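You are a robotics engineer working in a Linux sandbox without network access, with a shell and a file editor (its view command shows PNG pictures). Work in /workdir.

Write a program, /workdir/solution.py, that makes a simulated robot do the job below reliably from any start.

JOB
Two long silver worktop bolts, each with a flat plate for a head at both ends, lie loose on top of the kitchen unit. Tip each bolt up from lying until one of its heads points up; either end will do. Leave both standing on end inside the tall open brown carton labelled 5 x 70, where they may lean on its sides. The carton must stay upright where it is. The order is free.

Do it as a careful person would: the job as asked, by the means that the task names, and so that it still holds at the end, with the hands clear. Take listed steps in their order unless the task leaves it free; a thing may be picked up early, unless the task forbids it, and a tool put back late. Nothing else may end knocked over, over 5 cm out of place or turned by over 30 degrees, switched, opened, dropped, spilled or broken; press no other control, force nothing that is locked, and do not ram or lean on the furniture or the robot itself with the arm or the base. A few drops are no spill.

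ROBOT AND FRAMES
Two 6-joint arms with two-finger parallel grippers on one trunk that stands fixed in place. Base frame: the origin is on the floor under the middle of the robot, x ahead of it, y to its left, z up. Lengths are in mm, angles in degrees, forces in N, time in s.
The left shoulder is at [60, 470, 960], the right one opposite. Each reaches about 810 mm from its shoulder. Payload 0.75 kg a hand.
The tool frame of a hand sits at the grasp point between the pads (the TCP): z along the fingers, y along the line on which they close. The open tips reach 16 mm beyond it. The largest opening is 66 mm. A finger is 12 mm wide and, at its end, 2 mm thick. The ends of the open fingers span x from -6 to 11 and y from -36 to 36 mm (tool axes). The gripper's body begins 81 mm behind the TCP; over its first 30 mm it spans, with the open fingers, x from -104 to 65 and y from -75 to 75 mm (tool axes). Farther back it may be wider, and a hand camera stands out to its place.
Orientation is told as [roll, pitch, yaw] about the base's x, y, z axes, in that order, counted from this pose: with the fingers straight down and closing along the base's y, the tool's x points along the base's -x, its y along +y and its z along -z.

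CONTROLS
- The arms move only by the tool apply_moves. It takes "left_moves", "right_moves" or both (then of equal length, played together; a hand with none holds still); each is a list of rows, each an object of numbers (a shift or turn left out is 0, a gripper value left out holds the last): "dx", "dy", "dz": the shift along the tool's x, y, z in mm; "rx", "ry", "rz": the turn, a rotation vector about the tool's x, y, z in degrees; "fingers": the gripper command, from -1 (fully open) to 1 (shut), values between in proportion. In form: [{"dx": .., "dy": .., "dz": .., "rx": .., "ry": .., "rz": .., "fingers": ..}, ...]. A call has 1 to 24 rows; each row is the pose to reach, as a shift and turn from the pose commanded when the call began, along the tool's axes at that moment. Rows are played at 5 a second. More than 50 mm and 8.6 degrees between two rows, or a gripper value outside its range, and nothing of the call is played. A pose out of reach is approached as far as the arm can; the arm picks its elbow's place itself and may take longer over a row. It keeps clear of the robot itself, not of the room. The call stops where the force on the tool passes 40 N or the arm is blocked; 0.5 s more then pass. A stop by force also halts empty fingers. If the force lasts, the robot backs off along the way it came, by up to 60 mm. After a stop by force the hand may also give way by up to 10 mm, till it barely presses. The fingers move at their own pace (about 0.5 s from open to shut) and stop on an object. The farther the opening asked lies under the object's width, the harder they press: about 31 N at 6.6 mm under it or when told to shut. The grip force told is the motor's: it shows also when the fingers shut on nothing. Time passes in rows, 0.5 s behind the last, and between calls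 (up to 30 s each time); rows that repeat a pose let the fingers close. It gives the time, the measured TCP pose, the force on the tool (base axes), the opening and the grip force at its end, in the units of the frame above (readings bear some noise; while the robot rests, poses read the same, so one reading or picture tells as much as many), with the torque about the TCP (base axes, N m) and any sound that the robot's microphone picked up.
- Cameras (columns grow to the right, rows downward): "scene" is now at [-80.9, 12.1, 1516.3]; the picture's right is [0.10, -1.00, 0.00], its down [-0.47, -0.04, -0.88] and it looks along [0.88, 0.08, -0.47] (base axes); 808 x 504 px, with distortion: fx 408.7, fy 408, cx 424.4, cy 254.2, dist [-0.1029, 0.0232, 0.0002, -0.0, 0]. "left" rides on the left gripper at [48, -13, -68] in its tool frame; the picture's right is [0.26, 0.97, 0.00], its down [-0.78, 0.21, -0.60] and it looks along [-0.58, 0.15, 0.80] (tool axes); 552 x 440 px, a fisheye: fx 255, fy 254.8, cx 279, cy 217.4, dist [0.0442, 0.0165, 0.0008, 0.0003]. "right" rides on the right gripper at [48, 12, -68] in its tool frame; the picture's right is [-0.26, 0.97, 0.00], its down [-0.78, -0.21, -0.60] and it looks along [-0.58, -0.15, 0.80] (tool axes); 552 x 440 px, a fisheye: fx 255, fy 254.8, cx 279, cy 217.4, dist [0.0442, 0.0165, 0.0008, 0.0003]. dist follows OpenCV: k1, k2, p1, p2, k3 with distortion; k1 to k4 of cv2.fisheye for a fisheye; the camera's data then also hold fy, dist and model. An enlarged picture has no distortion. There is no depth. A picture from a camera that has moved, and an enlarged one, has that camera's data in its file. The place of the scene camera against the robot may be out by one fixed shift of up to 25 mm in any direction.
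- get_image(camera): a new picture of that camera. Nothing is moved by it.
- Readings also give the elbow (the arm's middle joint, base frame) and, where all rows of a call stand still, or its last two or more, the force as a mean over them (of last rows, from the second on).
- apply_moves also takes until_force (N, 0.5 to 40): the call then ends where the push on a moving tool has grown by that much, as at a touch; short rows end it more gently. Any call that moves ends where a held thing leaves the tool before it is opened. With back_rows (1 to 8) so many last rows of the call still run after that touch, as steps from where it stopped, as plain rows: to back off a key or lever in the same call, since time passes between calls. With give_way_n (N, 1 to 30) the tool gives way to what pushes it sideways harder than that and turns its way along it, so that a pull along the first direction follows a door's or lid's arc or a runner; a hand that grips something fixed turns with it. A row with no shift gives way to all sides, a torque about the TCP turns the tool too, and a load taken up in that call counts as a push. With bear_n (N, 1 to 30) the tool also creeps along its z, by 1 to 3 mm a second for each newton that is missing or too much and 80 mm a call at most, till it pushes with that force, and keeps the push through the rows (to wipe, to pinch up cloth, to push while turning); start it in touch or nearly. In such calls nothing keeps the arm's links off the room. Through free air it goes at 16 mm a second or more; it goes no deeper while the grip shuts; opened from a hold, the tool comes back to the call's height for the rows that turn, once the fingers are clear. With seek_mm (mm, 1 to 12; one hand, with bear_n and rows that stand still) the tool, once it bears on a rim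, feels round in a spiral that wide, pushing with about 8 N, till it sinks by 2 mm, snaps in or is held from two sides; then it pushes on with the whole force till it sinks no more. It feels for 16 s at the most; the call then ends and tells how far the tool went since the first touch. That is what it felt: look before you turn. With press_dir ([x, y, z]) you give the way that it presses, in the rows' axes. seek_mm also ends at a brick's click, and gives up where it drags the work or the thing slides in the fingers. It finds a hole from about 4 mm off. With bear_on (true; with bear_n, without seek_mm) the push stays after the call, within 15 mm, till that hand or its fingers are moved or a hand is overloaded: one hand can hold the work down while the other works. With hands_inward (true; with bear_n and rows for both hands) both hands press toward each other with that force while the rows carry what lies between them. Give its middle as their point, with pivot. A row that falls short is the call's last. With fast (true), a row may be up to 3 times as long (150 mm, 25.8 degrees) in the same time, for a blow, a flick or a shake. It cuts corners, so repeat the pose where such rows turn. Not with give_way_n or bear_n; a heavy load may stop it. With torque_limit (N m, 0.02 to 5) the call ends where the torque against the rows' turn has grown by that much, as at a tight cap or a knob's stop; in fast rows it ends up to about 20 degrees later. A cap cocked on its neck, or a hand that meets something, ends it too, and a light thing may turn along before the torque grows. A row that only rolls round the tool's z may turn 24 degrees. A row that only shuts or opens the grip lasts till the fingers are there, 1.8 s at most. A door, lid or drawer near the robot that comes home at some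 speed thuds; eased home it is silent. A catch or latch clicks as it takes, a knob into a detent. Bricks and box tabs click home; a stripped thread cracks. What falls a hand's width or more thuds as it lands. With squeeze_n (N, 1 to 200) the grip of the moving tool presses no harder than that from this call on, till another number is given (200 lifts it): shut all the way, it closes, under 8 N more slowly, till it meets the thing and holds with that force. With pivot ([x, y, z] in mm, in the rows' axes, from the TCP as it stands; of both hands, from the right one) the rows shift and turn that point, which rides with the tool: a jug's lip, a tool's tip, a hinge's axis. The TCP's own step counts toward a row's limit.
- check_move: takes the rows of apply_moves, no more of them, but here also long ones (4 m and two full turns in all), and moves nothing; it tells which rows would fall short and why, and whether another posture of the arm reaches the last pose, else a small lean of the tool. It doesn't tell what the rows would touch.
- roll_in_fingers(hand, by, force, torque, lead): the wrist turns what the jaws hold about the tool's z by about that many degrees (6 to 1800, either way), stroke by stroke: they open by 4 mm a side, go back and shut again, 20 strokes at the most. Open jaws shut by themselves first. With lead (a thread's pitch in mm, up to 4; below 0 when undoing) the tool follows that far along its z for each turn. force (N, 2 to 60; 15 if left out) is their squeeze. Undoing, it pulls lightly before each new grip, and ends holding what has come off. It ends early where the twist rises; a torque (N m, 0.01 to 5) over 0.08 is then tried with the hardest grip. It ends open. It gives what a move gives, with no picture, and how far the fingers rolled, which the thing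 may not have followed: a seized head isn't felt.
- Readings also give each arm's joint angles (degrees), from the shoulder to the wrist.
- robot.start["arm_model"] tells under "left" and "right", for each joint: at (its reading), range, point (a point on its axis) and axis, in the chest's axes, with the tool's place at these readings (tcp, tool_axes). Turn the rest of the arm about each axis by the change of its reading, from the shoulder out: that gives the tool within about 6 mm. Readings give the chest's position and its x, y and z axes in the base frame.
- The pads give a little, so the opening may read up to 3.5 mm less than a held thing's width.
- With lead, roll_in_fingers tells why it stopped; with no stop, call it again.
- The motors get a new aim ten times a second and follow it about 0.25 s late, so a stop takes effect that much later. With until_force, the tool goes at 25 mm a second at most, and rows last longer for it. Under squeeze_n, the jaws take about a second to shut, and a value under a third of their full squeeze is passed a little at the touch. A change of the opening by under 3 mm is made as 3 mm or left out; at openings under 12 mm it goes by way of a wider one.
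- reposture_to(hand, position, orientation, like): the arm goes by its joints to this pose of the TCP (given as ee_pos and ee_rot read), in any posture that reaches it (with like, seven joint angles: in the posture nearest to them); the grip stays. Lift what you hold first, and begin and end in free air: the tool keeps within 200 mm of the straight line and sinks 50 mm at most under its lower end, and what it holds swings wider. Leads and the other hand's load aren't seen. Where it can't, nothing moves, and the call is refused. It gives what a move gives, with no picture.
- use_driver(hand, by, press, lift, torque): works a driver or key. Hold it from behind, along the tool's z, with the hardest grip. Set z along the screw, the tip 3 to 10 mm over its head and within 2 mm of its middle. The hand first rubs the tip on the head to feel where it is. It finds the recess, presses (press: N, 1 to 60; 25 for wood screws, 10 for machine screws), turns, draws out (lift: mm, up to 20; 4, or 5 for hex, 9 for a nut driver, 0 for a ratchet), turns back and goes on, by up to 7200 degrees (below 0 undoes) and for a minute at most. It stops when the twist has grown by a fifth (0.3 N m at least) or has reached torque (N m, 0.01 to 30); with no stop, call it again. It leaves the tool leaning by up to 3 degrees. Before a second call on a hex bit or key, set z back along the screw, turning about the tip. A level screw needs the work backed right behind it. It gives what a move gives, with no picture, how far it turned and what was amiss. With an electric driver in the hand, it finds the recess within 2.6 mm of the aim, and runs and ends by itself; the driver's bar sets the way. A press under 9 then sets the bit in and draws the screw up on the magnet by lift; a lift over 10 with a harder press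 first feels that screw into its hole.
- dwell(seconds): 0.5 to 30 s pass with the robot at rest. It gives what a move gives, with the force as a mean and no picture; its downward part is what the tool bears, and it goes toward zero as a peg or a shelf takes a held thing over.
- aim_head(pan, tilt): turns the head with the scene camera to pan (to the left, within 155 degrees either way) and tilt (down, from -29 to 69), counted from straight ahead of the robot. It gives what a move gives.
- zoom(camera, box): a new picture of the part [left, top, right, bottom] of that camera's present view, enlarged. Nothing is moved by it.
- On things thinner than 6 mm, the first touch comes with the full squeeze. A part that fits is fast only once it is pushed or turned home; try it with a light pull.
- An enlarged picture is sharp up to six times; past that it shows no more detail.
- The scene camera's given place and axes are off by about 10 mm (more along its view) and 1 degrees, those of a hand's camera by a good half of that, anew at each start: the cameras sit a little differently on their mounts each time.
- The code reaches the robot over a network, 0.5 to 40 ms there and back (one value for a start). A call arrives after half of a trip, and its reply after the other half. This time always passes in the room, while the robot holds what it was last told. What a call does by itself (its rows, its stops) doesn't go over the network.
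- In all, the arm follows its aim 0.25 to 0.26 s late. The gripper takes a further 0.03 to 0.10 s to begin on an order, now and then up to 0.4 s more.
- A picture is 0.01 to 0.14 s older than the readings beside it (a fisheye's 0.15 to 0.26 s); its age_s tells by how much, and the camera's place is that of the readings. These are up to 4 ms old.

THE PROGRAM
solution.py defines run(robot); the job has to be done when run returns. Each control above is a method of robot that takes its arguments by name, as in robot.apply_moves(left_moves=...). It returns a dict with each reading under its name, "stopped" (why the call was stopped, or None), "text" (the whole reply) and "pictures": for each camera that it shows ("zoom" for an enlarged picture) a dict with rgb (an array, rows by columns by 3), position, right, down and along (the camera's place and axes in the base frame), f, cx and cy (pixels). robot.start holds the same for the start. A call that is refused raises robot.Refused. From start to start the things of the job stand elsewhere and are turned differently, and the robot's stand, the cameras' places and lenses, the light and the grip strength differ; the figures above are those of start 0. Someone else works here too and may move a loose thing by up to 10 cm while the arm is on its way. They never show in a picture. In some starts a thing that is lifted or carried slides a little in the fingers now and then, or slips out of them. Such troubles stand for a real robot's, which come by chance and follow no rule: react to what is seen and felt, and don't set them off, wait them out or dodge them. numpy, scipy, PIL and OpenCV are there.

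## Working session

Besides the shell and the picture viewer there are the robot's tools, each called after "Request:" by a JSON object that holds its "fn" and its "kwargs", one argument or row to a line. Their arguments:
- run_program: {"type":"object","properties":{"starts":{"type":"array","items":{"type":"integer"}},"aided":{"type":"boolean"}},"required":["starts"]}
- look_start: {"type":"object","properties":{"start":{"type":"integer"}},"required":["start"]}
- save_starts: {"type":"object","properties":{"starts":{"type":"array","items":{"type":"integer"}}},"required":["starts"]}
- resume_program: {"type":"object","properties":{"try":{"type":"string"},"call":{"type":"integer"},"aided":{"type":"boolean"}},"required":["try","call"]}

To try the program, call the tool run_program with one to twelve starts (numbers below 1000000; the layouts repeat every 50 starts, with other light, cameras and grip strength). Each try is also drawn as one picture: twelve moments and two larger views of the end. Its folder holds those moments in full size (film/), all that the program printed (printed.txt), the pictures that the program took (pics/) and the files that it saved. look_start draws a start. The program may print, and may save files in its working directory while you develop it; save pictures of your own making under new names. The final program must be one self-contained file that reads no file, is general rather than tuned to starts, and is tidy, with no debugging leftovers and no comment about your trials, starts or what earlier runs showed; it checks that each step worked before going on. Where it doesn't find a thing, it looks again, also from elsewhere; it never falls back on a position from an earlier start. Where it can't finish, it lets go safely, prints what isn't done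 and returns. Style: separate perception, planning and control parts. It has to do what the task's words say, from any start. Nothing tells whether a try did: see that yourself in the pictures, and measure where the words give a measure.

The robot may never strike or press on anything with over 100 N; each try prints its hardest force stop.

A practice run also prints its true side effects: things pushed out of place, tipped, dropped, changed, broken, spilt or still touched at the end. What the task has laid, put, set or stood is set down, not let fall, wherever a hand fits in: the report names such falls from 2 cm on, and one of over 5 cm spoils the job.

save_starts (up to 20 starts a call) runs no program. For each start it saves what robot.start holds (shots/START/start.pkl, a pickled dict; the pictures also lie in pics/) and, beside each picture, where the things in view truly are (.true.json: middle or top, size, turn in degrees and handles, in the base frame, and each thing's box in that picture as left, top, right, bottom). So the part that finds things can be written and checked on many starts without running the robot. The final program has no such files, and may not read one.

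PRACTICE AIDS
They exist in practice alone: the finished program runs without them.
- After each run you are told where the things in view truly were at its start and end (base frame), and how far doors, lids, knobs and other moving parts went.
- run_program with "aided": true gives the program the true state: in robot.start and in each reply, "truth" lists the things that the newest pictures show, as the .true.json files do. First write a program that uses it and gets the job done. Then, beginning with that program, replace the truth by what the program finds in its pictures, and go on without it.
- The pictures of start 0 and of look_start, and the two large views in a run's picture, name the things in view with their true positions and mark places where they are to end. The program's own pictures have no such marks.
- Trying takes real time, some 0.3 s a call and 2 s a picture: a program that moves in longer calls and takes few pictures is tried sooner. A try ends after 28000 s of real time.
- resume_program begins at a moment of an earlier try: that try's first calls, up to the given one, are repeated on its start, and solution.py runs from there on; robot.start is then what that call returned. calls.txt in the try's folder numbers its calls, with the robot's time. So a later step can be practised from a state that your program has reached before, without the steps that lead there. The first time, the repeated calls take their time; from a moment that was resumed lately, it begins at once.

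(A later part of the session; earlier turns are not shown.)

```bash
cd /workdir && cat src/h_job.py
```

```text
# ======================================================================================
# The job
# ======================================================================================

MOST_SETBACKS = 20
MOST_SEARCHES = 3       # for a bolt that is neither lying on the unit nor in the carton
MOST_SLIDES = 3         # of a bolt in one grip
PRESS = 2.5             # how far below the expected touch the fingertips are aimed

Hold = namedtuple("Hold", "arm end held passed slides", defaults=(False, 0))


class Job:
    """Fetches the bolts one by one, checks every step, and starts afresh after a setback."""

    def __init__(self, robot):
        self.robot = robot
        self.arms = [Arm(robot, "left"), Arm(robot, "right")]
        self.cameras = Cameras(robot, self.arms)
        self.planner = Planner(self.arms)
        self.hold = None
        self.ways_out = {}      # for a hand in a tight place: the poses that lead out of it
        self.places = []        # where bolts have lain
        self.failed_grips = []
        self.lookouts = []
        self.searches = 0

    def run(self):
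        for _ in range(MOST_SETBACKS):
            try:
                if self.work():
                    print("Both bolts stand in the carton.")
                    return
                break
            except (Setback, self.robot.Refused) as setback:
                print(f"Setback: {setback}.")
                SETBACKS.append(setback) #DBG
                if len(SETBACKS) > 9: break #DBG
        self.give_up()

    def work(self):
        """Carry on from whatever state things are in. False if a bolt is nowhere to be found."""
        self.back_out()
        if self.hold:
            self.find_carton()
        while self.searches < MOST_SEARCHES:
            if self.hold:
                self.deliver()
                continue
            self.survey()
            if len(self.planner.standing) == BOLTS:
                return True
            if self.planner.lying:
                self.fetch()
            else:
                self.searches += 1
        return False

    def give_up(self):
        """Lay down what is held, take the hands away, and say what is left undone."""
        for step in (self.back_out, self.lay_down, self.back_out, self.go_home):
            try:
                step()
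            except (Setback, self.robot.Refused) as setback:
                print(f"Setback: {setback}.")
        print(f"Not done: {len(self.planner.standing)} of {BOLTS} bolts are seen standing in the carton"
              + ("; one is still held, as there is no safe place for it." if self.hold else "."))

    def holds(self, arm):
        return self.hold is not None and self.hold.arm is arm

    def back_out(self):
        """Leave any tight place the way that was noted for it, and see what is still held."""
        if self.hold and not self.hold.arm.pinches:
            print("The bolt has slipped out of the fingers.")
            self.hold = None
        while self.ways_out:
            arm, poses = self.ways_out.popitem()
            if not self.holds(arm) and arm.opening < GRIP_OPENING - 4:
                arm.grip(GRIP_OPENING)
            arm.glide(*poses)

    def travel(self, arm, pose=None, more=()):
        """Swing an arm to a pose, or home."""
        arm.twist = np.zeros(3)
        goal = arm.home if pose is None else arm.joints_for(pose)
        if np.abs(goal - arm.aim).max() > 1:
            arm.swing(self.planner.route(arm, goal, self.hold.held if self.holds(arm) else None, more))

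    def go_home(self):
        for arm in self.arms:
            self.travel(arm)

    def find_carton(self):
        planner = self.planner
        before = planner.carton
        carton = None if before is None else self.cameras.carton_still_at(before)
        if carton is None:
            self.go_home()
            carton = self.cameras.find_carton()
        planner.standing = [carton @ inv(before) @ pose for pose in planner.standing]
        planner.carton = carton

    def survey(self):
        """Account for both bolts: on the unit or, failing that, in the carton."""
        planner = self.planner
        self.go_home()
        self.find_carton()
        planner.lying = self.cameras.find_lying_bolts(planner.carton, BOLTS - len(planner.standing))
        if len(planner.lying) + len(planner.standing) < BOLTS:
            self.look_inside()
            self.go_home()

    def look_inside(self):
        """Count the bolts in the carton with a hand's camera."""
        planner, lenses = self.planner, self.cameras.lenses
        worth, pose, arm = max((planner.lookout(arm, lenses[arm], self.lookouts) + (arm,)
                                for arm in self.arms if not self.holds(arm)),
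                               key=lambda lookout: lookout[0])
        print("lookout", arm.side, round(worth, 2)) #DBG
        if worth == -np.inf:
            raise Setback("no hand can look into the carton")
        self.lookouts.append(carry(pose, lenses[arm].eye[None])[0])
        self.travel(planner.other(arm))
        arm.open_on_the_way(FULL_OPENING)
        self.travel(arm, pose)
        planner.standing = self.cameras.bolts_in_carton(arm, planner.carton)

    def fetch(self):
        """Take a lying bolt by a stub and lift it."""
        planner = self.planner
        pick = planner.next_pick(self.failed_grips)
        if pick is None:
            raise Setback("no bolt lies within reach")
        _, arm, bolt, end, grip = pick
        print("pick", arm.side, end, round(pick.worth, 2), offset(grip, stub_grip(end))[3:]) #DBG
        self.failed_grips.append(bolt @ grip)
        self.approach(arm, bolt, end, grip, 45 if not arm.shift.any() else 22)
        if self.cameras.lying_bolt_at(bolt, planner.carton) is None:
            arm.shift = planner.other(arm).shift.copy()
            raise Setback("the bolt has been moved")
        if not planner.other(arm).shift.any():
            planner.other(arm).shift = arm.shift.copy()
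        self.pinch(arm, bolt, end, grip, PRESS)
        planner.lying = [pose for pose in planner.lying if pose is not bolt]
        self.places.append(bolt)
        self.hold = Hold(arm, end, inv(arm.pose) @ bolt)
        self.ways_out.pop(arm)
        arm.glide(*way_up(bolt, end, grip), step=10)
        self.see_hold()
        self.failed_grips.pop()

    def approach(self, arm, bolt, end, grip, doubt, others=()):
        """Bring a hand to where it sees the whole bolt, and put its pose right by that."""
        arm.open_on_the_way(GRIP_OPENING)
        self.travel(arm, way_in(bolt, end, grip)[0], [(BOLT, bolt)])
        self.cameras.bolt_before_hand(arm, bolt, end, doubt, 8, others)

    def pinch(self, arm, bolt, end, grip, press, others=()):
        """Close in on a stub, looking again at each step, and shut the fingers on it."""
        def look():
            self.cameras.bolt_before_hand(arm, bolt, end, 6, 3, others)

        far, near, close, there = way_in(bolt, end, grip)
        up = unit(np.cross(bolt[:3, 0], np.cross(-there[:3, 2], bolt[:3, 0])))
        outward = end * bolt[:3, 0]
        self.ways_out[arm] = [near, far]
        arm.glide(near)
        look()
        target = moved(there, -press * up - 1.5 * outward)
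        for _ in range(4):
            arm.glide(close, step=10)
            arm.settle()
            look()
            arm.glide(target, step=6)
            if press:
                arm.relax()
            else:
                arm.settle(1.0)
            look()
            miss = arm.pose[:3, 3] - there[:3, 3]
            print("pinch miss: out, up, aside", np.round([miss @ outward, miss @ up, miss @ there[:3, 1]], 1)) #DBG
            if -4 < miss @ outward < 1.5 and miss @ up < 2 and abs(miss @ there[:3, 1]) < 3.5:
                arm.grip(0)
                print("opening", arm.opening) #DBG
                if arm.pinches:
                    return
                arm.grip(GRIP_OPENING)
                miss = -4 * outward
            target = moved(target, -0.6 * miss)
        raise Setback("the fingers did not get hold of the stub")

    def see_hold(self):
        """Note how the bolt sits in the fingers."""
        arm, end, held = self.hold[:3]
        seen = self.cameras.bolt_in_hand(arm, held, end, [(CARTON, self.planner.carton)])
        print("held", offset(inv(seen), stub_grip(end))) #DBG
        self.hold = self.hold._replace(held=seen)

    def check_hold(self):
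        """It is a setback if the bolt has slid or swung in the fingers."""
        before = self.hold
        self.see_hold()
        plates = [carry(hold.held, PLATE_X[hold.end] * X[None]) for hold in (before, self.hold)]
        if (np.linalg.norm(plates[1] - plates[0]) > 5
                or angle_between(before.held[:3, 0], self.hold.held[:3, 0]) > 12):
            self.hold = self.hold._replace(slides=before.slides + 1)
            raise Setback("the bolt has slid in the fingers")
        self.hold = before

    def deliver(self):
        """Take the held bolt one stage on: into the carton, to the other hand, or back down."""
        arm, end, held, passed, slides = self.hold
        plan = self.planner.placing(arm, held, end)
        by_other = -np.inf if passed else self.planner.worth_by_other(arm, end)
        print("deliver", arm.side, round(plan.worth, 2), round(by_other, 2)) #DBG
        if slides >= MOST_SLIDES or hangs_loose(held, end) or max(plan.worth, by_other) == -np.inf:
            self.lay_down()
        elif plan.worth < by_other:
            self.hand_over()
        else:
            self.place(plan)

    def lay_down(self):
        """Lay the held bolt back on the unit."""
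        if not self.hold:
            return
        arm, end, held = self.hold[:3]
        path = self.planner.laying(arm, held, end, self.places)
        if path is None:
            raise Setback("there is no place to lay the bolt down")
        self.travel(self.planner.other(arm))
        self.travel(arm, path[0])
        arm.glide(*path[1:-1], step=10)
        self.let_go(path[-1])

    def let_go(self, away):
        arm, self.hold = self.hold.arm, None
        self.ways_out = {arm: [away]}
        arm.relax()
        self.back_out()

    def hand_over(self):
        """Pass the bolt to the other hand, which takes the stub at its free end."""
        giver, end, held = self.hold[:3]
        taker = self.planner.other(giver)
        self.travel(taker)
        worth, bolt, grip = self.planner.handover(giver, held, end)
        if worth == -np.inf:
            self.hold = self.hold._replace(passed=True)
            raise Setback("the hands find no place to meet")
        self.travel(giver, bolt @ inv(held))
        giver.settle()
        self.check_hold()
        bolt = giver.pose @ held
        others = [(hand_shape(giver.opening), giver.pose)]
        self.approach(taker, bolt, -end, grip, 25, others)
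        self.pinch(taker, bolt, -end, grip, 0, others)
        self.hold = Hold(taker, -end, inv(taker.pose) @ bolt, passed=True)
        self.ways_out = {giver: [way_off(bolt, end, inv(held))]}
        self.back_out()
        self.travel(giver, None, [(BOLT, bolt)])
        self.see_hold()

    def gauge(self, shift, turn):
        """Put the arm's pose right by where the head sees its bolt. False if it doesn't see it."""
        arm, end, held = self.hold[:3]
        seen = self.cameras.bolt_over_carton(arm.pose @ held, end, self.planner.carton, shift, turn)
        if seen is not None:
            arm.correct(seen @ inv(held))
            truth_check(self.planner.carton, seen) #DBG
        return seen is not None

    def check_and_gauge(self, shift, turn):
        self.check_hold()
        if not self.gauge(shift, turn):
            raise Setback("the held bolt is not to be seen from the head")

    def foot_miss(self, goal):
        """How far the held bolt's foot is from where it would be with the hand at goal."""
        arm, end, held = self.hold[:3]
        print("   foot miss", ((arm.pose - goal) @ held @ np.r_[-end * BOLT_HALF * X, 1])[:3]) #DBG
        return ((arm.pose - goal) @ held @ np.r_[-end * BOLT_HALF * X, 1])[:3]

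    def place(self, plan):
        """Lower the held bolt into the carton, stand it on the floor and let go."""
        arm, end, held = self.hold[:3]
        planner = self.planner
        self.travel(planner.other(arm))
        self.travel(arm, plan.beside)
        self.check_and_gauge(25, 8)
        plan = planner.placing(arm, held, end, 1, plan.side)
        if plan.worth == -np.inf:
            raise Setback("the carton is out of reach after all")
        print("placing", round(plan.worth, 2), "side", plan.side, "foot", carry(inv(planner.carton) @ plan.bolt, -end * BOLT_HALF * X[None]), "up", end * (inv(planner.carton) @ plan.bolt)[:3, 0] * 135) #DBG
        arm.glide(plan.beside)
        self.ways_out[arm] = [plan.beside]
        for _ in range(4):
            arm.glide(plan.above)
            arm.settle()
            self.check_and_gauge(8, 2)
            if np.linalg.norm(self.foot_miss(plan.above)[:2]) < 3:
                break
        self.ways_out[arm] = [plan.inside[0], plan.above, plan.beside]
        arm.glide(*plan.inside, step=7)
        self.gauge(8, 2)
        self.foot_miss(plan.inside[-1]) #DBG
        self.ways_out[arm].insert(0, plan.inside[1])
        arm.glide(*plan.down, step=8)
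        self.gauge(5, 1)
        if self.foot_miss(plan.down[-1])[2] > 3:
            arm.glide(plan.down[-1], step=5)
            arm.settle()
        if self.foot_miss(plan.down[-1])[2] > 6:
            self.back_out()
            self.look_inside()
            raise Setback("the bolt does not get down to the carton's floor")
        planner.standing.append(arm.pose @ held)
        self.let_go(plan.away)
        self.lookouts = []
        expected = len(planner.standing)
        for _ in range(3):
            self.look_inside()
            if len(planner.standing) >= expected:
                return
            print("Setback: DEBUG count fell short") #DBG
        raise Setback("the bolt is not to be seen in the carton")


def run(robot):
    robot = Spy(robot) #DBG
    try: #DBG
        return Job(robot).run() #DBG
    finally: #DBG
        dump(robot) #DBG
    Job(robot).run()
```

```bash
cd /workdir && cat src/d_sight.py
```

```text
SURE = 0.45             # the share of a thing's outline that must show for it to count as seen
CLEAR = 0.62            # and the share that rules out a look-alike of the carton
HEAD_TILT = 36.0
STEREO_PAN = 40.0       # the head's camera sits off its axis, so panning gives a second standpoint


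class Cameras:
    """Takes pictures and finds things in them.

    All places are told as the scene camera sees them with the head turned to the carton.
    """

    def __init__(self, robot, arms):
        self.robot, self.arms = robot, arms
        self.pan, self.anchored = 0.0, False
        self.turned, self.wide = None, {}
        self.lenses, self.mounts = {}, {}
        for arm in arms:
            lens = View(robot.start["pictures"][arm.side])
            lens.pose = self.mounts[arm] = inv(arm.reading) @ lens.pose
            lens.pose = fit_camera_mount(lens)
            lens.blockers = [(Shape(finger_corners(FULL_OPENING)), np.eye(4), 1.0)]
            self.lenses[arm] = lens

    def zoom(self, camera, wide, points, border):
        pixels, pad = wide.project(points), border * wide.scale(points.mean(0))
        box = np.r_[np.clip(pixels.min(0) - pad, 0, wide.size - 40),
                    np.clip(pixels.max(0) + pad, 40, wide.size)]
        return View(self.robot.zoom(camera=camera, box=[int(v) for v in box])["pictures"]["zoom"])

    def scene(self, aside=0.0, points=None, border=25.0):
        """The scene camera's whole view, or the part round some points, with the head turned aside."""
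        pan = self.pan + aside
        reply = (self.robot.dwell(seconds=0.5) if pan == self.turned
                 else self.robot.aim_head(pan=pan, tilt=HEAD_TILT))
        self.turned = pan
        for arm in self.arms:
            arm.note(reply)
        if points is None or pan not in self.wide:
            self.wide[pan] = View(self.robot.get_image(camera="scene")["pictures"]["scene"])
        view = self.wide[pan] if points is None else self.zoom("scene", self.wide[pan], points, border)
        view.blockers = [(hand_shape(arm.opening), arm.pose, 1.0) for arm in self.arms]
        return view

    def hand(self, arm, points=None, border=0.0, others=()):
        """A hand camera's whole view, or the part round some points, all in the tool frame."""
        lens = self.lenses[arm]
        if points is None:
            view = View(self.robot.get_image(camera=arm.side)["pictures"][arm.side])
            arm.reading = view.pose @ inv(self.mounts[arm])
        else:
            view = self.zoom(arm.side, lens, points, border)
        view.reframe(lens.pose @ inv(arm.reading @ self.mounts[arm]))
        view.blockers = [(Shape(finger_corners(arm.opening)), np.eye(4), 1.0)]
        view.blockers += [(shape, inv(arm.pose) @ pose, 2.0) for shape, pose in others]
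        return view

    def carton_near(self, pose, aside=0.0):
        """The carton's pose, if it stands near this one, however turned; else None."""
        for border in (70, 25):
            view = self.scene(aside, carry(pose, CARTON.corners), border)
            fit = fit_carton(view, pose[:3, 3])
            fit = fit and refit(CARTON, [view], fit.pose, 12, 3)
            note("carton", fit, [view], CARTON) #DBG
            if not fit or fit.score < SURE:
                return None
            pose = fit.pose
        return upright(pose) if fit.score > CLEAR else None

    def carton_still_at(self, pose):
        """The carton's pose, if it is within a little of this one; else None."""
        view = self.scene(0, carry(pose, CARTON.corners), 40)
        fit = refit(CARTON, [view], pose, 20, 4)
        note("carton again", fit, [view], CARTON, pose) #DBG
        return upright(fit.pose) if fit.score > CLEAR else None

    def find_carton(self):
        """Look for the carton all over, from several standpoints."""
        for aside in (0, -30, 30):
            for guess in guess_cartons(self.scene(aside))[:3]:
                if not self.anchored:
                    self.pan = round(heading(guess[:3, 3] - self.wide[self.turned].eye))
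                pose = self.carton_near(guess)
                if pose is not None:
                    self.anchored = True
                    return pose
        raise Setback("the carton is not to be seen")

    def register(self, view, carton, reach=12):
        """What puts a view's camera where it sees the carton at its known pose."""
        fit = refit(CARTON, [view], carton, reach, 2.5, 100 * Z)
        note("register", fit, [view], CARTON) #DBG
        if fit.score < SURE:
            raise Setback("the carton is not where it was")
        return carton @ inv(fit.pose)

    def lying_bolt_at(self, pose, carton, aside=0.0, fix=np.eye(4)):
        """The pose of a lying bolt, if a close look shows it at about this one; else None."""
        view = self.scene(aside, carry(inv(fix) @ pose, BOLT.corners))
        view.pose = fix @ view.pose
        view.blockers.append((CARTON, carton, 2.0))
        starts = [start for seed in (pose, end_for_end(pose))
                  for start in [seed] + sweep(view, BOLT, [moved(seed, turn=yaw * Z) for yaw in (-2, 0, 2)], 6, 0.6, Z, 2)]
        fit = best_fit(BOLT, [view], starts, [8, 8, 2, 1, 1, 4])
        note("lying", fit, [view], BOLT) #DBG
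        if fit.score < SURE + 0.05 or fit.count < 80:
            return None
        roll = 90 * round(np.degrees(np.arctan2(fit.pose[2, 1], fit.pose[2, 2])) / 90)
        return make_pose(fit.pose[:3, 3], rot(heading(fit.pose[:3, 0]) * Z) @ rot(roll * X))

    def find_lying_bolts(self, carton, wanted):
        """Search the unit's top on both sides of the carton, if need be from other standpoints."""
        found = []
        for aside in (0, -STEREO_PAN, STEREO_PAN):
            fix = self.register(self.scene(aside, carry(carton, CARTON.corners)), carton) if aside else np.eye(4)
            for along in (200, -200, 0, 440, -440):
                if len(found) >= wanted:
                    return found
                centre = carton[:3, 3] + along * Y
                view = self.scene(aside, centre + box_corners([-150, -200, 0], [150, 200, 0]), 10)
                view.pose = fix @ view.pose
                view.blockers.append((CARTON, carton, 2.0))
                looked = list(found)
                for fit in fit_lying_bolts(view, centre, 140)[:4]:
                    if fit.score > CHANCE + 0.05 and all(gap(fit.pose, pose)[0] > 18 for pose in looked):
                        looked.append(fit.pose)
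                        pose = self.lying_bolt_at(fit.pose, carton, aside, fix)
                        if pose is not None:
                            found.append(pose)
                            break
        return found

    def bolt_before_hand(self, arm, bolt, end, shift, turn, others=()):
        """Put the arm's pose right by where its camera sees a bolt that it is about to take."""
        views = [self.hand(arm, others=others)]
        expected = inv(arm.pose) @ bolt
        span = np.outer([end, -end if shift > 10 else -0.1 * end], BOLT_HALF * X)
        views.append(self.hand(arm, carry(expected, span), 18 + shift, others))
        fit = refit(BOLT, views, expected, shift, turn, PLATE_X[end] * X)
        note("before hand", fit, views, BOLT, expected) #DBG
        if fit.score < SURE - 0.05:
            raise Setback("the bolt is not where it was")
        arm.correct(bolt @ inv(fit.pose))

    def bolt_in_hand(self, arm, held, end, others=()):
        """The pose of the held bolt in the tool frame."""
        near_half = carry(held, np.outer([end, 0], BOLT_HALF * X))
        views = [self.hand(arm, others=others), self.hand(arm, near_half, 22, others)]
        fit = fit_held_bolt(views, held, end)
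        note("in hand", fit, views, BOLT, held) #DBG
        if fit.score < SURE - 0.1:
            raise Setback("the bolt is not to be seen in the hand")
        return fit.pose

    def bolt_over_carton(self, bolt, end, carton, shift, turn):
        """The pose of a held bolt against the carton, seen from three standpoints; or None."""
        points = np.vstack([carry(bolt, BOLT.corners), carry(carton, CARTON.corners)])
        views = []
        for aside in (-STEREO_PAN, STEREO_PAN, 0):
            view = self.scene(aside, points, 12 + shift)
            view.pose = self.register(view, carton) @ view.pose
            view.blockers.append((CARTON, carton, 1.0))
            views.append(view)
        fit = refit(BOLT, views, bolt, shift, turn, PLATE_X[end] * X)
        note("stereo", fit, views, BOLT, bolt) #DBG
        return fit.pose if fit.score > SURE and fit.count > 60 else None

    def bolts_in_carton(self, arm, carton):
        """The poses of the bolts that stand in the carton, as a hand's camera sees them from above."""
        views = [self.hand(arm)]
        fit = fit_carton_from_above(views, inv(arm.pose) @ carton)
        note("peek", fit, views, CARTON, inv(arm.pose) @ carton) #DBG
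        if not fit or fit.score < SURE:
            raise Setback("the carton is not to be seen from above")
        mouth = box_corners([*-CARTON_HALF, CARTON_HEIGHT], [*CARTON_HALF, BOLT_HALF * 2])
        views.append(self.hand(arm, carry(fit.pose, mouth), 4))
        fit = Fit(CARTON, views, fit.pose, [2, 2, 2, 1, 1, 1], pivot=CARTON_HEIGHT * Z)
        arm.correct(carton @ inv(fit.pose))
        views[-1].reframe(arm.pose)
        view, found = views[-1].from_above(carton[:3, 3] + 135 * Z, 55, 4.5), []
        view.blockers.append((CARTON, carton, 0.5))
        for _ in range(BOLTS):
            fit = fit_standing_bolt(view, carton)
            note("standing", fit, [view], BOLT) #DBG
            if fit: print("    support", round(fit.support), "foot", round(lowest(BOLT, fit.pose) - carton[2, 3], 1)) #DBG
            if not fit or fit.support < 26:
                break
            view.veil(BOLT, fit.pose)
            sight, foot = fit.pose[:3, 3] - view.eye, carry(fit.pose, BOLT.corners)[:, 2].min()
            found.append(moved(fit.pose, sight / sight[2] * (carton[2, 3] + CARD - foot)))
            truth_check(carton, found[-1]) #DBG
        return found
```

```bash
cd /workdir && cat src/a_geometry.py src/b_shapes.py src/c_vision.py
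```

```text
"""Stand two worktop bolts on end in an open carton.

Parts: geometry, perception (edge models fitted to pictures), planning (grips, reach and
clearance), control (the soft arms) and the job itself. Lengths are in mm, angles in degrees,
and a pose is a 4 x 4 matrix.
"""
import itertools
from collections import namedtuple

import cv2
import numpy as np
from numpy.lib.stride_tricks import sliding_window_view
from scipy.ndimage import gaussian_filter1d
from scipy.spatial import ConvexHull
from scipy.spatial.transform import Rotation

# ======================================================================================
# Geometry
# ======================================================================================

X, Y, Z = np.eye(3)


def unit(v):
    v = np.asarray(v, float)
    return v / np.maximum(np.linalg.norm(v, axis=-1, keepdims=True), 1e-9)


def rot(vector):
    """The rotation matrix (or matrices) of a rotation vector in degrees."""
    return Rotation.from_rotvec(vector, degrees=True).as_matrix()


def rotvec(matrix):
    return Rotation.from_matrix(matrix).as_rotvec(degrees=True)


def make_pose(position=(0, 0, 0), axes=np.eye(3)):
    position, axes = np.asarray(position, float), np.asarray(axes, float)
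    pose = np.zeros(np.broadcast_shapes(position.shape[:-1], axes.shape[:-2]) + (4, 4))
    pose[..., :3, :3], pose[..., :3, 3], pose[..., 3, 3] = axes, position, 1
    return pose


def inv(pose):
    back = np.swapaxes(pose[..., :3, :3], -1, -2)
    return make_pose(-(back @ pose[..., :3, 3:])[..., 0], back)


def carry(pose, points):
    """Points of a pose's own frame, in the frame that the pose is given in."""
    return points @ np.swapaxes(pose[..., :3, :3], -1, -2) + pose[..., None, :3, 3]


def moved(pose, shift=(0, 0, 0), turn=(0, 0, 0)):
    """A pose shifted, and turned about its own origin, along the outer axes."""
    return make_pose(pose[..., :3, 3] + shift, rot(turn) @ pose[..., :3, :3])


def offset(pose, start):
    """The shift and turn (six numbers) that take start to pose."""
    return np.r_[pose[:3, 3] - start[:3, 3], rotvec(pose[:3, :3] @ start[:3, :3].T)]


def gap(pose, start):
    """The distance and the angle between two poses."""
    step = offset(pose, start)
    return np.linalg.norm(step[:3]), np.linalg.norm(step[3:])


def blend(start, end, share):
    step = share * offset(end, start)
    return moved(start, step[:3], step[3:])


def heading(vector):
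    return np.degrees(np.arctan2(vector[1], vector[0]))


def level(angle):
    """The level unit vector (or vectors) with this heading."""
    angle = np.radians(angle)
    return np.stack([np.cos(angle), np.sin(angle), 0 * angle], -1)


def upright(pose):
    return make_pose(pose[:3, 3], rot(heading(pose[:3, 0]) * Z))


def angle_between(a, b):
    return np.degrees(np.arccos(np.clip(unit(a) @ unit(b), -1, 1)))


class Kinematics:
    """Closed-form model of one arm, measured from the robot's own description of it.

    Joints: waist, shoulder, elbow, forearm roll, wrist pitch, wrist roll. The elbow is up and
    the wrist pitch is positive, which is the posture that the arm starts in.
    """

    def __init__(self, start, side):
        model = start["arm_model"][side]
        points = np.array(model["point"])
        upper = points[3] - points[1]
        self.shoulder = points[1] + start["chest position"]
        self.upper = np.linalg.norm(upper)
        self.fore = np.linalg.norm(points[5] - points[3])
        self.hand = np.linalg.norm(model["tcp"] - points[5])
        self.bend = np.degrees(np.arctan2(upper[0], upper[2])) - model["at"][1]
        self.low, self.high = np.delete(np.array(model["range"], float), 2, 0).T

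    def joints(self, poses):
        axes = poses[..., :3, :3]
        wrist = poses[..., :3, 3] - self.hand * axes[..., 2] - self.shoulder
        far = np.linalg.norm(wrist, axis=-1)
        a, b = self.upper, self.fore
        waist = np.arctan2(wrist[..., 1], wrist[..., 0])
        slope = np.arctan2(np.hypot(wrist[..., 0], wrist[..., 1]), wrist[..., 2])
        upper = slope - np.arccos(np.clip((a * a + far * far - b * b) / (2 * a * far), -1, 1))
        fore = slope + np.arccos(np.clip((b * b + far * far - a * a) / (2 * b * far), -1, 1))
        forearm = Rotation.from_euler("ZY", np.stack([waist, fore], -1).reshape(-1, 2))
        m = np.swapaxes(forearm.as_matrix().reshape(axes.shape), -1, -2) @ axes
        q = np.degrees(np.stack([waist, upper, fore - upper,
                                 np.arctan2(m[..., 1, 2], m[..., 0, 2]),
                                 np.arccos(np.clip(m[..., 2, 2], -1, 1)),
                                 np.arctan2(m[..., 2, 1], -m[..., 2, 0])], -1))
        return q + self.bend * np.array([0, -1, 1, 0, 0, 0])

    def links(self, q):
        """The elbow, the wrist and the tool's pose at these joint angles."""
        q = np.asarray(q, float)
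        waist = rot(q[..., 0:1] * Z)
        forearm = waist @ rot((q[..., 1:2] + q[..., 2:3]) * Y)
        axes = forearm @ rot(q[..., 3:4] * Z) @ rot(q[..., 4:5] * Y) @ rot(q[..., 5:6] * Z)
        elbow = self.shoulder + self.upper * (waist @ rot((q[..., 1:2] + self.bend) * Y))[..., 2]
        wrist = elbow + self.fore * forearm[..., 2]
        return elbow, wrist, make_pose(wrist + self.hand * axes[..., 2], axes)

    def pose(self, q):
        return self.links(q)[2]

    def margin(self, q):
        """Degrees left to a joint's end, to a straight wrist or (2 mm each) to full stretch."""
        low = np.maximum(self.low, [-180, -180, -180, -180, 8, -180])
        stretch = (self.upper + self.fore) * (1 - np.cos(np.radians(q[..., 2] - self.bend) / 2))
        return np.minimum(np.minimum(q - low, self.high - q).min(-1), stretch / 2 - 1)


def box_corners(low, high):
    return np.array(list(itertools.product(*zip(low, high))), float)


def box_edges(corners):
    return [(corners[i], corners[i | bit]) for bit in (1, 2, 4) for i in range(8) if not i & bit]


def ring(x, radius, sides):
    """The corners of a regular polygon round the x axis."""
    angle = np.arange(sides) * 2 * np.pi / sides
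    return np.c_[np.full(sides, x), radius * np.cos(angle), radius * np.sin(angle)]


def loop(corners):
    return list(zip(corners, np.roll(corners, -1, 0)))


def along_edges(edges, spacing):
    """Evenly spread points on straight edges, and the edges' directions there."""
    points, tangents = [np.zeros((0, 3))], [np.zeros((0, 3))]
    for a, b in edges:
        count = max(1, round(np.linalg.norm(b - a) / spacing))
        points.append(a + np.outer((np.arange(count) + 0.5) / count, b - a))
        tangents.append(np.tile(unit(b - a), (count, 1)))
    return np.vstack(points), np.vstack(tangents)


class Shape:
    """A thing made of convex solids, with the edges that it shows in a picture.

    Rods are round parts on the x axis, (from, to, radius); their outline depends on the eye.
    """

    def __init__(self, solids, edges=(), rods=(), spacing=4.0):
        self.solids, self.rods, self.spacing = solids, rods, spacing
        self.corners = np.vstack(solids)
        self.length = np.ptp(self.corners, axis=0).max()
        self.planes = [np.unique(ConvexHull(s).equations.round(6), axis=0) for s in solids]
        self.points, self.tangents = along_edges(edges, spacing)
        cores = along_edges([(a * X, b * X) for a, b, _ in rods], spacing)[0]
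        self.wire = np.unique(np.vstack([self.points, cores]).round(1), axis=0)

    def distance(self, points):
        """About how far points (own frame) lie outside the solids."""
        flat = points.reshape(-1, 3).T.astype(np.float32)
        each = [(planes[:, :3] @ flat + planes[:, 3:]).max(0)
                for planes in map(np.float32, self.planes)]
        return np.min(each, 0).reshape(points.shape[:-1])

    def hides(self, points, eye, grow=-0.15):
        """Which points (own frame) the solids, grown by so much, hide from the eye."""
        hidden = np.zeros(len(points), bool)
        for planes in self.planes:
            outside = points @ planes[:, :3].T + planes[:, 3] - grow
            rate = (eye - points) @ planes[:, :3].T
            share = -outside / np.where(np.abs(rate) < 1e-9, 1e-9, rate)
            enter = np.where(rate <= -1e-9, share, 0).max(1)
            leave = np.where(rate > -1e-9, share, 1).min(1)
            hidden |= np.maximum(enter, 0) < leave
        return hidden

    def outline(self, eye):
        """The edge points that the eye (own frame) sees, and the edges' directions."""
        aside = unit(np.cross(X, eye))
        sides = [(a * X + s * r * aside, b * X + s * r * aside)
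                 for a, b, r in self.rods for s in (-1, 1)]
        points, tangents = along_edges(sides, 2 * self.spacing)
        points, tangents = np.vstack([self.points, points]), np.vstack([self.tangents, tangents])
        seen = ~self.hides(points, eye)
        return points[seen], tangents[seen]


# The bolt's frame: x along the rod toward the nut, y along the plates' long sides.
BOLTS = 2
BOLT_HALF = 75.0
ROD_RADIUS = 3.0
PLATE_X = {1: 55.0, -1: -62.0}
PLATE_HALF = np.array([1.5, 14.7, 7.6])
NUT_END, NUT_RADIUS = 69.0, 5.77
STUB = 64.5             # from here on, at both ends, the rod is free for the fingers

# The carton's frame: z up from the middle of its foot, the label toward -y, the flap at +y.
CARTON_HALF = np.array([40.0, 30.0])
CARTON_HEIGHT = 140.0
CARD = 1.5
FLAP_TOP = np.array([38.0, 205.0])
LABEL = (-32.0, 32.0, 78.5, 134.2)


def stub_middle(end):
    return end * (STUB + BOLT_HALF) / 2 * X


def bolt_shape():
    plates = [box_corners(x * X - PLATE_HALF, x * X + PLATE_HALF) for x in PLATE_X.values()]
    nut = [ring(x, NUT_RADIUS, 6) for x in (PLATE_X[1] + PLATE_HALF[0], NUT_END)]
    ends = [ring(x, ROD_RADIUS, 8) for x in (-BOLT_HALF, BOLT_HALF)]
    rims = box_edges(plates[0]) + box_edges(plates[1])
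    short = [(a, b) for a, b in rims if a[0] != b[0]]     # counted thrice: they fix the width
    edges = rims + 2 * short + list(zip(*nut)) + loop(nut[1]) + loop(ends[0]) + loop(ends[1])
    return Shape(plates + [np.vstack(nut), np.vstack(ends)], edges,
                 [(-BOLT_HALF, BOLT_HALF, ROD_RADIUS)], 3.0)


def plate_shape():
    corners = box_corners(-PLATE_HALF, PLATE_HALF)
    return Shape([corners], box_edges(corners), spacing=1.5)


def mouth_shape():
    """The carton's rim, in a frame of its own at the middle of the mouth."""
    rims = [np.array([[-w, -d, 0], [w, -d, 0], [w, d, 0], [-w, d, 0]])
            for w, d in (CARTON_HALF, CARTON_HALF - CARD)]
    return Shape([np.vstack([rims[0], rims[0] - 0.1 * Z])], loop(rims[0]) + loop(rims[1]))


def flap_shape():
    (w, d), h, t = CARTON_HALF, CARTON_HEIGHT, CARD
    corners = np.array([[x, y - back, z] for x in (-w, w) for back in (t, 0)
                        for y, z in ((d + t, h), FLAP_TOP)])
    return Shape([corners], box_edges(corners), spacing=7.0)


def carton_shape():
    (w, d), h, t = CARTON_HALF, CARTON_HEIGHT, CARD
    flap = flap_shape().corners
    walls = [box_corners(low, high) for low, high in (
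        ([-w, -d, 0], [w, t - d, h]), ([-w, d - t, 0], [w, d, h]), ([-w, -d, 0], [t - w, d, h]),
        ([w - t, -d, 0], [w, d, h]), ([-w, -d, 0], [w, d, t]))]
    left, right, low, high = LABEL
    label = np.array([[left, -d, low], [right, -d, low], [right, -d, high], [left, -d, high]])
    mouth = np.array([[t - w, t - d, h], [w - t, t - d, h], [w - t, d - t, h], [t - w, d - t, h]])
    outside = box_edges(box_corners([-w, -d, 0], [w, d, h]))
    edges = ([(a, b) for a, b in outside if min(a @ (Y + Z), b @ (Y + Z)) < d + h] + loop(mouth)
             + loop(label) + [(a, b) for a, b in box_edges(flap) if max(a[2], b[2]) > h])
    return Shape(walls + [flap], edges, spacing=7.0)


# Cross sections of a finger in the tool frame: z, then the span in x and outward from the pad.
FINGER = ((16, -2, 8, 0, 1.75), (-20, -14.3, 15, 3.3, 17.8), (-39, -22, 26, 5, 26),
          (-52, -29, 30, 6, 27), (-75, -22, 22, 6, 27))


def finger_corners(opening, sections=FINGER):
    return [np.array([[x, side * (opening / 2 + y), z] for z, x0, x1, y0, y1 in sections
                      for x in (x0, x1) for y in (y0, y1)], float) for side in (-1, 1)]


def fingertips_shape(opening):
    """The straight ends of both fingers, which the hand's own camera sees."""
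    tips = finger_corners(opening, FINGER[:2])
    edges = [(a, b) for tip in tips for a, b in box_edges(tip) if max(a[2], b[2]) > 0]
    return Shape(tips, edges, spacing=2.0)


def hand_shape(opening):
    """The gripper in its tool frame: fingers, rail, camera, the mount opposite, and wrist."""
    parts = [box_corners(low, high) for low, high in (
        ([-20, -75, -112], [32, 75, -75]), ([30, -26, -95], [65, 26, -68]),
        ([-104, -25, -145], [-45, 25, -81]), ([-45, -32, -225], [30, 32, -112]))]
    solids = finger_corners(opening) + parts
    return Shape(solids, [edge for part in parts for edge in box_edges(part)], spacing=30.0)


FULL_OPENING = 66.0
GRIP_OPENING = 22.0     # passes over a stub and meets the face of its plate
BOLT, PLATE = bolt_shape(), plate_shape()
CARTON, MOUTH, FLAP = carton_shape(), mouth_shape(), flap_shape()
HAND, OPEN_HAND = hand_shape(GRIP_OPENING), hand_shape(FULL_OPENING)


# ======================================================================================
# Perception
# ======================================================================================

EDGE_CONTRAST = 1.0     # the step in Lab units per pixel that counts as half an edge
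EDGE_BINS = 12          # edge directions that are told apart
CHROMA = 2.0            # weight of colour against brightness
CHANCE = 0.3            # the share of an outline that meets edges by mere chance
MODEL_ERROR = 0.3       # mm by which a rounded edge may miss the model's
SOFT = 2.5              # changes wider than so many pixels are shading, not edges


class View:
    """A picture, its camera, and the things in it that may hide others."""

    def __init__(self, picture):
        axes = np.column_stack([picture[name] for name in ("right", "down", "along")])
        self.pose = make_pose(picture["position"], Rotation.from_matrix(axes).as_matrix())
        self.focal = np.array([picture["f"], picture.get("fy", picture["f"])])
        self.centre = np.array([picture["cx"], picture["cy"]])
        self.lens = np.array(picture.get("dist", np.zeros(5)), float)
        self.fisheye = picture.get("model") == "fisheye"
        self.rgb = np.asarray(picture["rgb"])
        self.size = np.array(self.rgb.shape[1::-1])
        lab = cv2.cvtColor(self.rgb.astype(np.float32) / 255, cv2.COLOR_RGB2Lab)
        self.lab = cv2.GaussianBlur(lab * np.float32([1, CHROMA, CHROMA]), (0, 0), 0.7)
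        self.blockers = []
        self.veiled = np.zeros(self.rgb.shape[:2], np.uint8)
        self.maps = {}

    @property
    def eye(self):
        return self.pose[:3, 3]

    def project(self, points):
        local = (points - self.eye) @ self.pose[:3, :3]
        k = self.lens
        if self.fisheye:
            aside = np.maximum(np.linalg.norm(local[..., :2], axis=-1, keepdims=True), 1e-9)
            a = np.arctan2(aside, local[..., 2:])
            flat = local[..., :2] / aside * a * np.polyval(np.r_[k[3::-1], 1], a * a)
        else:
            flat = local[..., :2] / np.maximum(local[..., 2:], 1e-3)
            r2 = np.minimum((flat ** 2).sum(-1, keepdims=True), 4.0)
            flat = flat * (1 + r2 * (k[0] + r2 * (k[1] + r2 * k[4])))
        return flat * self.focal + self.centre

    def inside(self, pixels, border=3):
        return ((pixels > border) & (pixels < self.size - 1 - border)).all(-1)

    def scale(self, point):
        """Pixels per millimetre at this point."""
        sight = point - self.eye
        return self.focal[0] / (np.linalg.norm(sight) if self.fisheye else sight @ self.pose[:3, 2])

    def from_above(self, centre, reach, scale):
        """A square of the level plane through centre, redrawn as if looked straight down on."""
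        steps = np.arange(-reach, reach, 1 / scale)
        spots = self.project(centre - steps[:, None, None] * X - steps[:, None] * Y)
        rgb = cv2.remap(self.rgb, spots.astype(np.float32), None, cv2.INTER_CUBIC,
                        borderMode=cv2.BORDER_REPLICATE)
        sight = centre - self.eye
        view = View(dict(rgb=rgb, position=self.eye, right=-Y, down=-X, along=-Z,
                         f=-scale * sight[2], cx=scale * (reach + sight[1]),
                         cy=scale * (reach + sight[0])))
        view.blockers = list(self.blockers)
        view.veiled[~self.inside(spots)] = 1
        return view

    def reframe(self, pose):
        """Tell the camera and what blocks it in another frame, in which the old one has this pose."""
        self.pose = pose @ self.pose
        self.blockers = [(shape, pose @ place, grow) for shape, place, grow in self.blockers]

    def veil(self, shape, pose):
        """From now on ignore the part of the picture that this thing accounts for."""
        for solid in shape.solids:
            corners = cv2.convexHull(self.project(carry(pose, solid)).round().astype(np.int32))
            cv2.fillConvexPoly(self.veiled, corners, 1)
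            cv2.polylines(self.veiled, [corners], True, 1, round(2 * self.scale(pose[:3, 3])))
        self.maps = {}

    def shows(self, points):
        """Which points are in the picture, and neither hidden nor veiled."""
        pixels = self.project(points)
        columns, rows = np.clip(pixels, 0, self.size - 1).astype(int).T
        return self.inside(pixels) & self.unblocked(points) & (self.veiled[rows, columns] == 0)

    def unblocked(self, points):
        free = np.ones(len(points), bool)
        for shape, pose, grow in self.blockers:
            back = inv(pose)
            free &= ~shape.hides(carry(back, points), carry(back, self.eye[None])[0], grow)
        return free

    def outline(self, shape, pose):
        """A thing's edge points (world), their pixels and the edges' normals in the picture."""
        points, tangents = shape.outline(carry(inv(pose), self.eye[None])[0])
        points, tangents = carry(pose, points), tangents @ pose[:3, :3].T
        pixels = self.project(points)
        along = unit(self.project(points + 0.5 * tangents) - pixels)
        return points, pixels, along[:, ::-1] * [-1, 1]

    def colours(self, pixels):
        flat = pixels.reshape(len(pixels), -1, 2).astype(np.float32)
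        found = cv2.remap(self.lab, flat, None, cv2.INTER_LINEAR, borderMode=cv2.BORDER_REPLICATE)
        return found.reshape(pixels.shape[:-1] + (3,))

    def nearest_edges(self, pixels, normals, reach):
        """For each point: how far along its normal an edge of the picture lies, and how clear."""
        span = int(np.ceil(2.5 * reach)) + 6
        steps = np.arange(-span, span + 1.0)
        sideways = np.arange(-4, 5, 2.0)[:, None] * (normals[:, None, ::-1] * [-1, 1])
        spots = (pixels[:, None] + steps[:, None] * normals[:, None])[:, :, None]
        profile = self.colours(spots + sideways[:, None]).mean(2)
        slope = (profile[:, 2:] - profile[:, :-2]) / 2
        sharp = slope - gaussian_filter1d(slope, SOFT, axis=1, mode="nearest")
        slope = np.maximum((sharp * unit(slope)).sum(-1), 0)
        before, peak, after = slope[:, :-2], slope[:, 1:-1], slope[:, 2:]
        place = steps[2:-2] + (after - before) / np.maximum(4 * peak - 2 * (before + after), 1e-6)
        clarity = np.where((peak >= before) & (peak > after),
                           peak ** 2 / (peak ** 2 + EDGE_CONTRAST ** 2), 0)
        merit = clarity * np.exp(-0.5 * (place / reach) ** 2)
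        best = np.arange(len(pixels)), merit.argmax(1)
        return np.where(merit[best] > 0, place[best], 0), merit[best]

    def edge_maps(self, shrink):
        """One shrunk map for each direction, high near the edges that run that way."""
        if shrink not in self.maps:
            detail = self.lab - cv2.GaussianBlur(self.lab, (0, 0), SOFT)
            dx, dy = (cv2.Sobel(detail, -1, *order) / 8 for order in ((1, 0), (0, 1)))
            xx, xy, yy = (cv2.GaussianBlur((a * b).sum(-1), (0, 0), 0.8)
                          for a, b in ((dx, dx), (dx, dy), (dy, dy)))
            usual = np.minimum(cv2.blur(xx + yy, (25, 25)), 30)
            maps = []
            for angle in np.arange(EDGE_BINS) * 2 * np.pi / EDGE_BINS:
                agree = np.maximum((xx - yy) * np.cos(angle) + 2 * xy * np.sin(angle), 0)
                agree *= (agree / (xx + yy + 1e-6)) ** 3 * (1 - self.veiled)
                agree /= xx + yy + EDGE_CONTRAST ** 2 + 0.3 * usual
                agree = cv2.dilate(agree.astype(np.float32), np.ones((shrink | 1,) * 2))
                agree = cv2.GaussianBlur(agree, (0, 0), 0.7 * shrink)[::shrink, ::shrink]
                maps.append(agree - 0.7 * cv2.blur(agree, (15, 15)))
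            self.maps[shrink] = np.array(maps)
        return self.maps[shrink]


def sweep(view, shape, poses, reach, grain, plane=None, keep=6, pivot=np.zeros(3)):
    """Slide each trial pose's outline over the picture, by up to reach, in steps of grain.

    Returns the best unlike poses, best first. They are shifted across the line of sight, or
    within the plane with the given normal, by as much as puts the pivot (a point of the thing)
    where it was found.
    """
    found = []
    for pose in poses:
        origin = carry(pose, pivot[None])[0]
        points, pixels, normals = view.outline(shape, pose)
        scale = view.scale(origin)
        use = view.inside(pixels, -reach * scale / 2)
        if reach < shape.length:
            use &= view.unblocked(points)
        if use.sum() < 20:
            continue
        shrink = max(1, round(grain * scale))
        span = int(reach * scale / shrink) + 1
        cells = np.round(pixels[use] / shrink).astype(int)
        corner = cells.min(0) - span
        maps = view.edge_maps(shrink)
        top = max(0, -corner.min(), *(cells.max(0) + span + 1 - maps.shape[:0:-1]))
        maps = np.pad(maps, ((0, 0), (top, top), (top, top))) if top else maps
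        windows = sliding_window_view(maps, (2 * span + 1,) * 2, (1, 2))
        bins = np.round(np.arctan2(normals[use, 1], normals[use, 0]) * EDGE_BINS / np.pi)
        cells += top - span
        score = windows[bins.astype(int) % EDGE_BINS, cells[:, 1], cells[:, 0]].sum(0)
        score /= np.sqrt(use.sum())
        sight = unit(origin - view.eye)
        normal = sight if plane is None else plane
        ways = np.linalg.svd(normal[None])[2][1:]
        to_ways = np.linalg.inv(view.project(origin + ways) - view.project(origin))
        for _ in range(2):
            row, column = np.unravel_index(score.argmax(), score.shape)
            shift = (np.array([column, row]) - span) * shrink @ to_ways @ ways
            found.append((score[row, column], moved(pose, shift)))
            score[max(0, row - 3):row + 4, max(0, column - 3):column + 4] = -1
    best = []
    for score, pose in sorted(found, key=lambda item: -item[0]):
        if all(np.greater(gap(pose, other), (4 * grain, 8)).any() for other in best):
            best.append(pose)
            if len(best) == keep:
                break
    return best


class Fit:
    """A thing's pose, drawn onto the edges in one or more views, and how well they bear it out.

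    Start is the first guess. The prior is the expected pose; spread tells how far the pivot (a
    point of the thing) may have shifted from there along each axis, and the thing turned.
    """

    def __init__(self, shape, views, start, spread, prior=None, pivot=(0, 0, 0),
                 reaches=(5, 4, 3, 2, 1.5, 1, 1)):
        self.shape, self.views, self.pose = shape, views, start
        pivot = make_pose(pivot)
        prior = (start if prior is None else prior) @ pivot
        stiffness = np.diag(1 / np.square(np.asarray(spread, float)))
        for reach in reaches:
            here = self.pose @ pivot
            slopes, errors, merits = self.match(here[:3, 3], reach)
            weighted = slopes.T * merits / (2 * reach) ** 2
            step = np.linalg.solve(weighted @ slopes + stiffness,
                                   weighted @ errors + stiffness @ offset(prior, here))
            self.pose = moved(here, step[:3], step[3:]) @ inv(pivot)
        merits = self.match(prior[:3, 3], 1.0)[2]
        strain = offset(prior, self.pose @ pivot)
        self.count = len(merits)
        self.score = merits.sum() / (self.count + 10)
        self.support = (merits - CHANCE).sum() - strain @ stiffness @ strain / 2

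    def match(self, centre, reach):
        """For each edge point: how it moves with the pose, how far off its edge is, and how clear."""
        slopes, errors, merits = [np.zeros((0, 6))], [[]], [[]]
        for view in self.views:
            points, pixels, normals = view.outline(self.shape, self.pose)
            use = view.shows(points)
            if not use.any():
                continue
            points, pixels, normals = points[use], pixels[use], normals[use]
            coarse = np.clip(MODEL_ERROR * view.scale(centre), 1, 2.5)
            pull = ((view.project(points + 0.1 * np.eye(3)[:, None]) - pixels) * normals).sum(-1)
            pull = pull.T / 0.1 / coarse
            slopes.append(np.c_[pull, np.radians(np.cross(points - centre, pull))])
            error, merit = view.nearest_edges(pixels, normals, reach * coarse)
            errors.append(error / coarse)
            merits.append(merit)
        return np.vstack(slopes), np.concatenate(errors), np.concatenate(merits)
```

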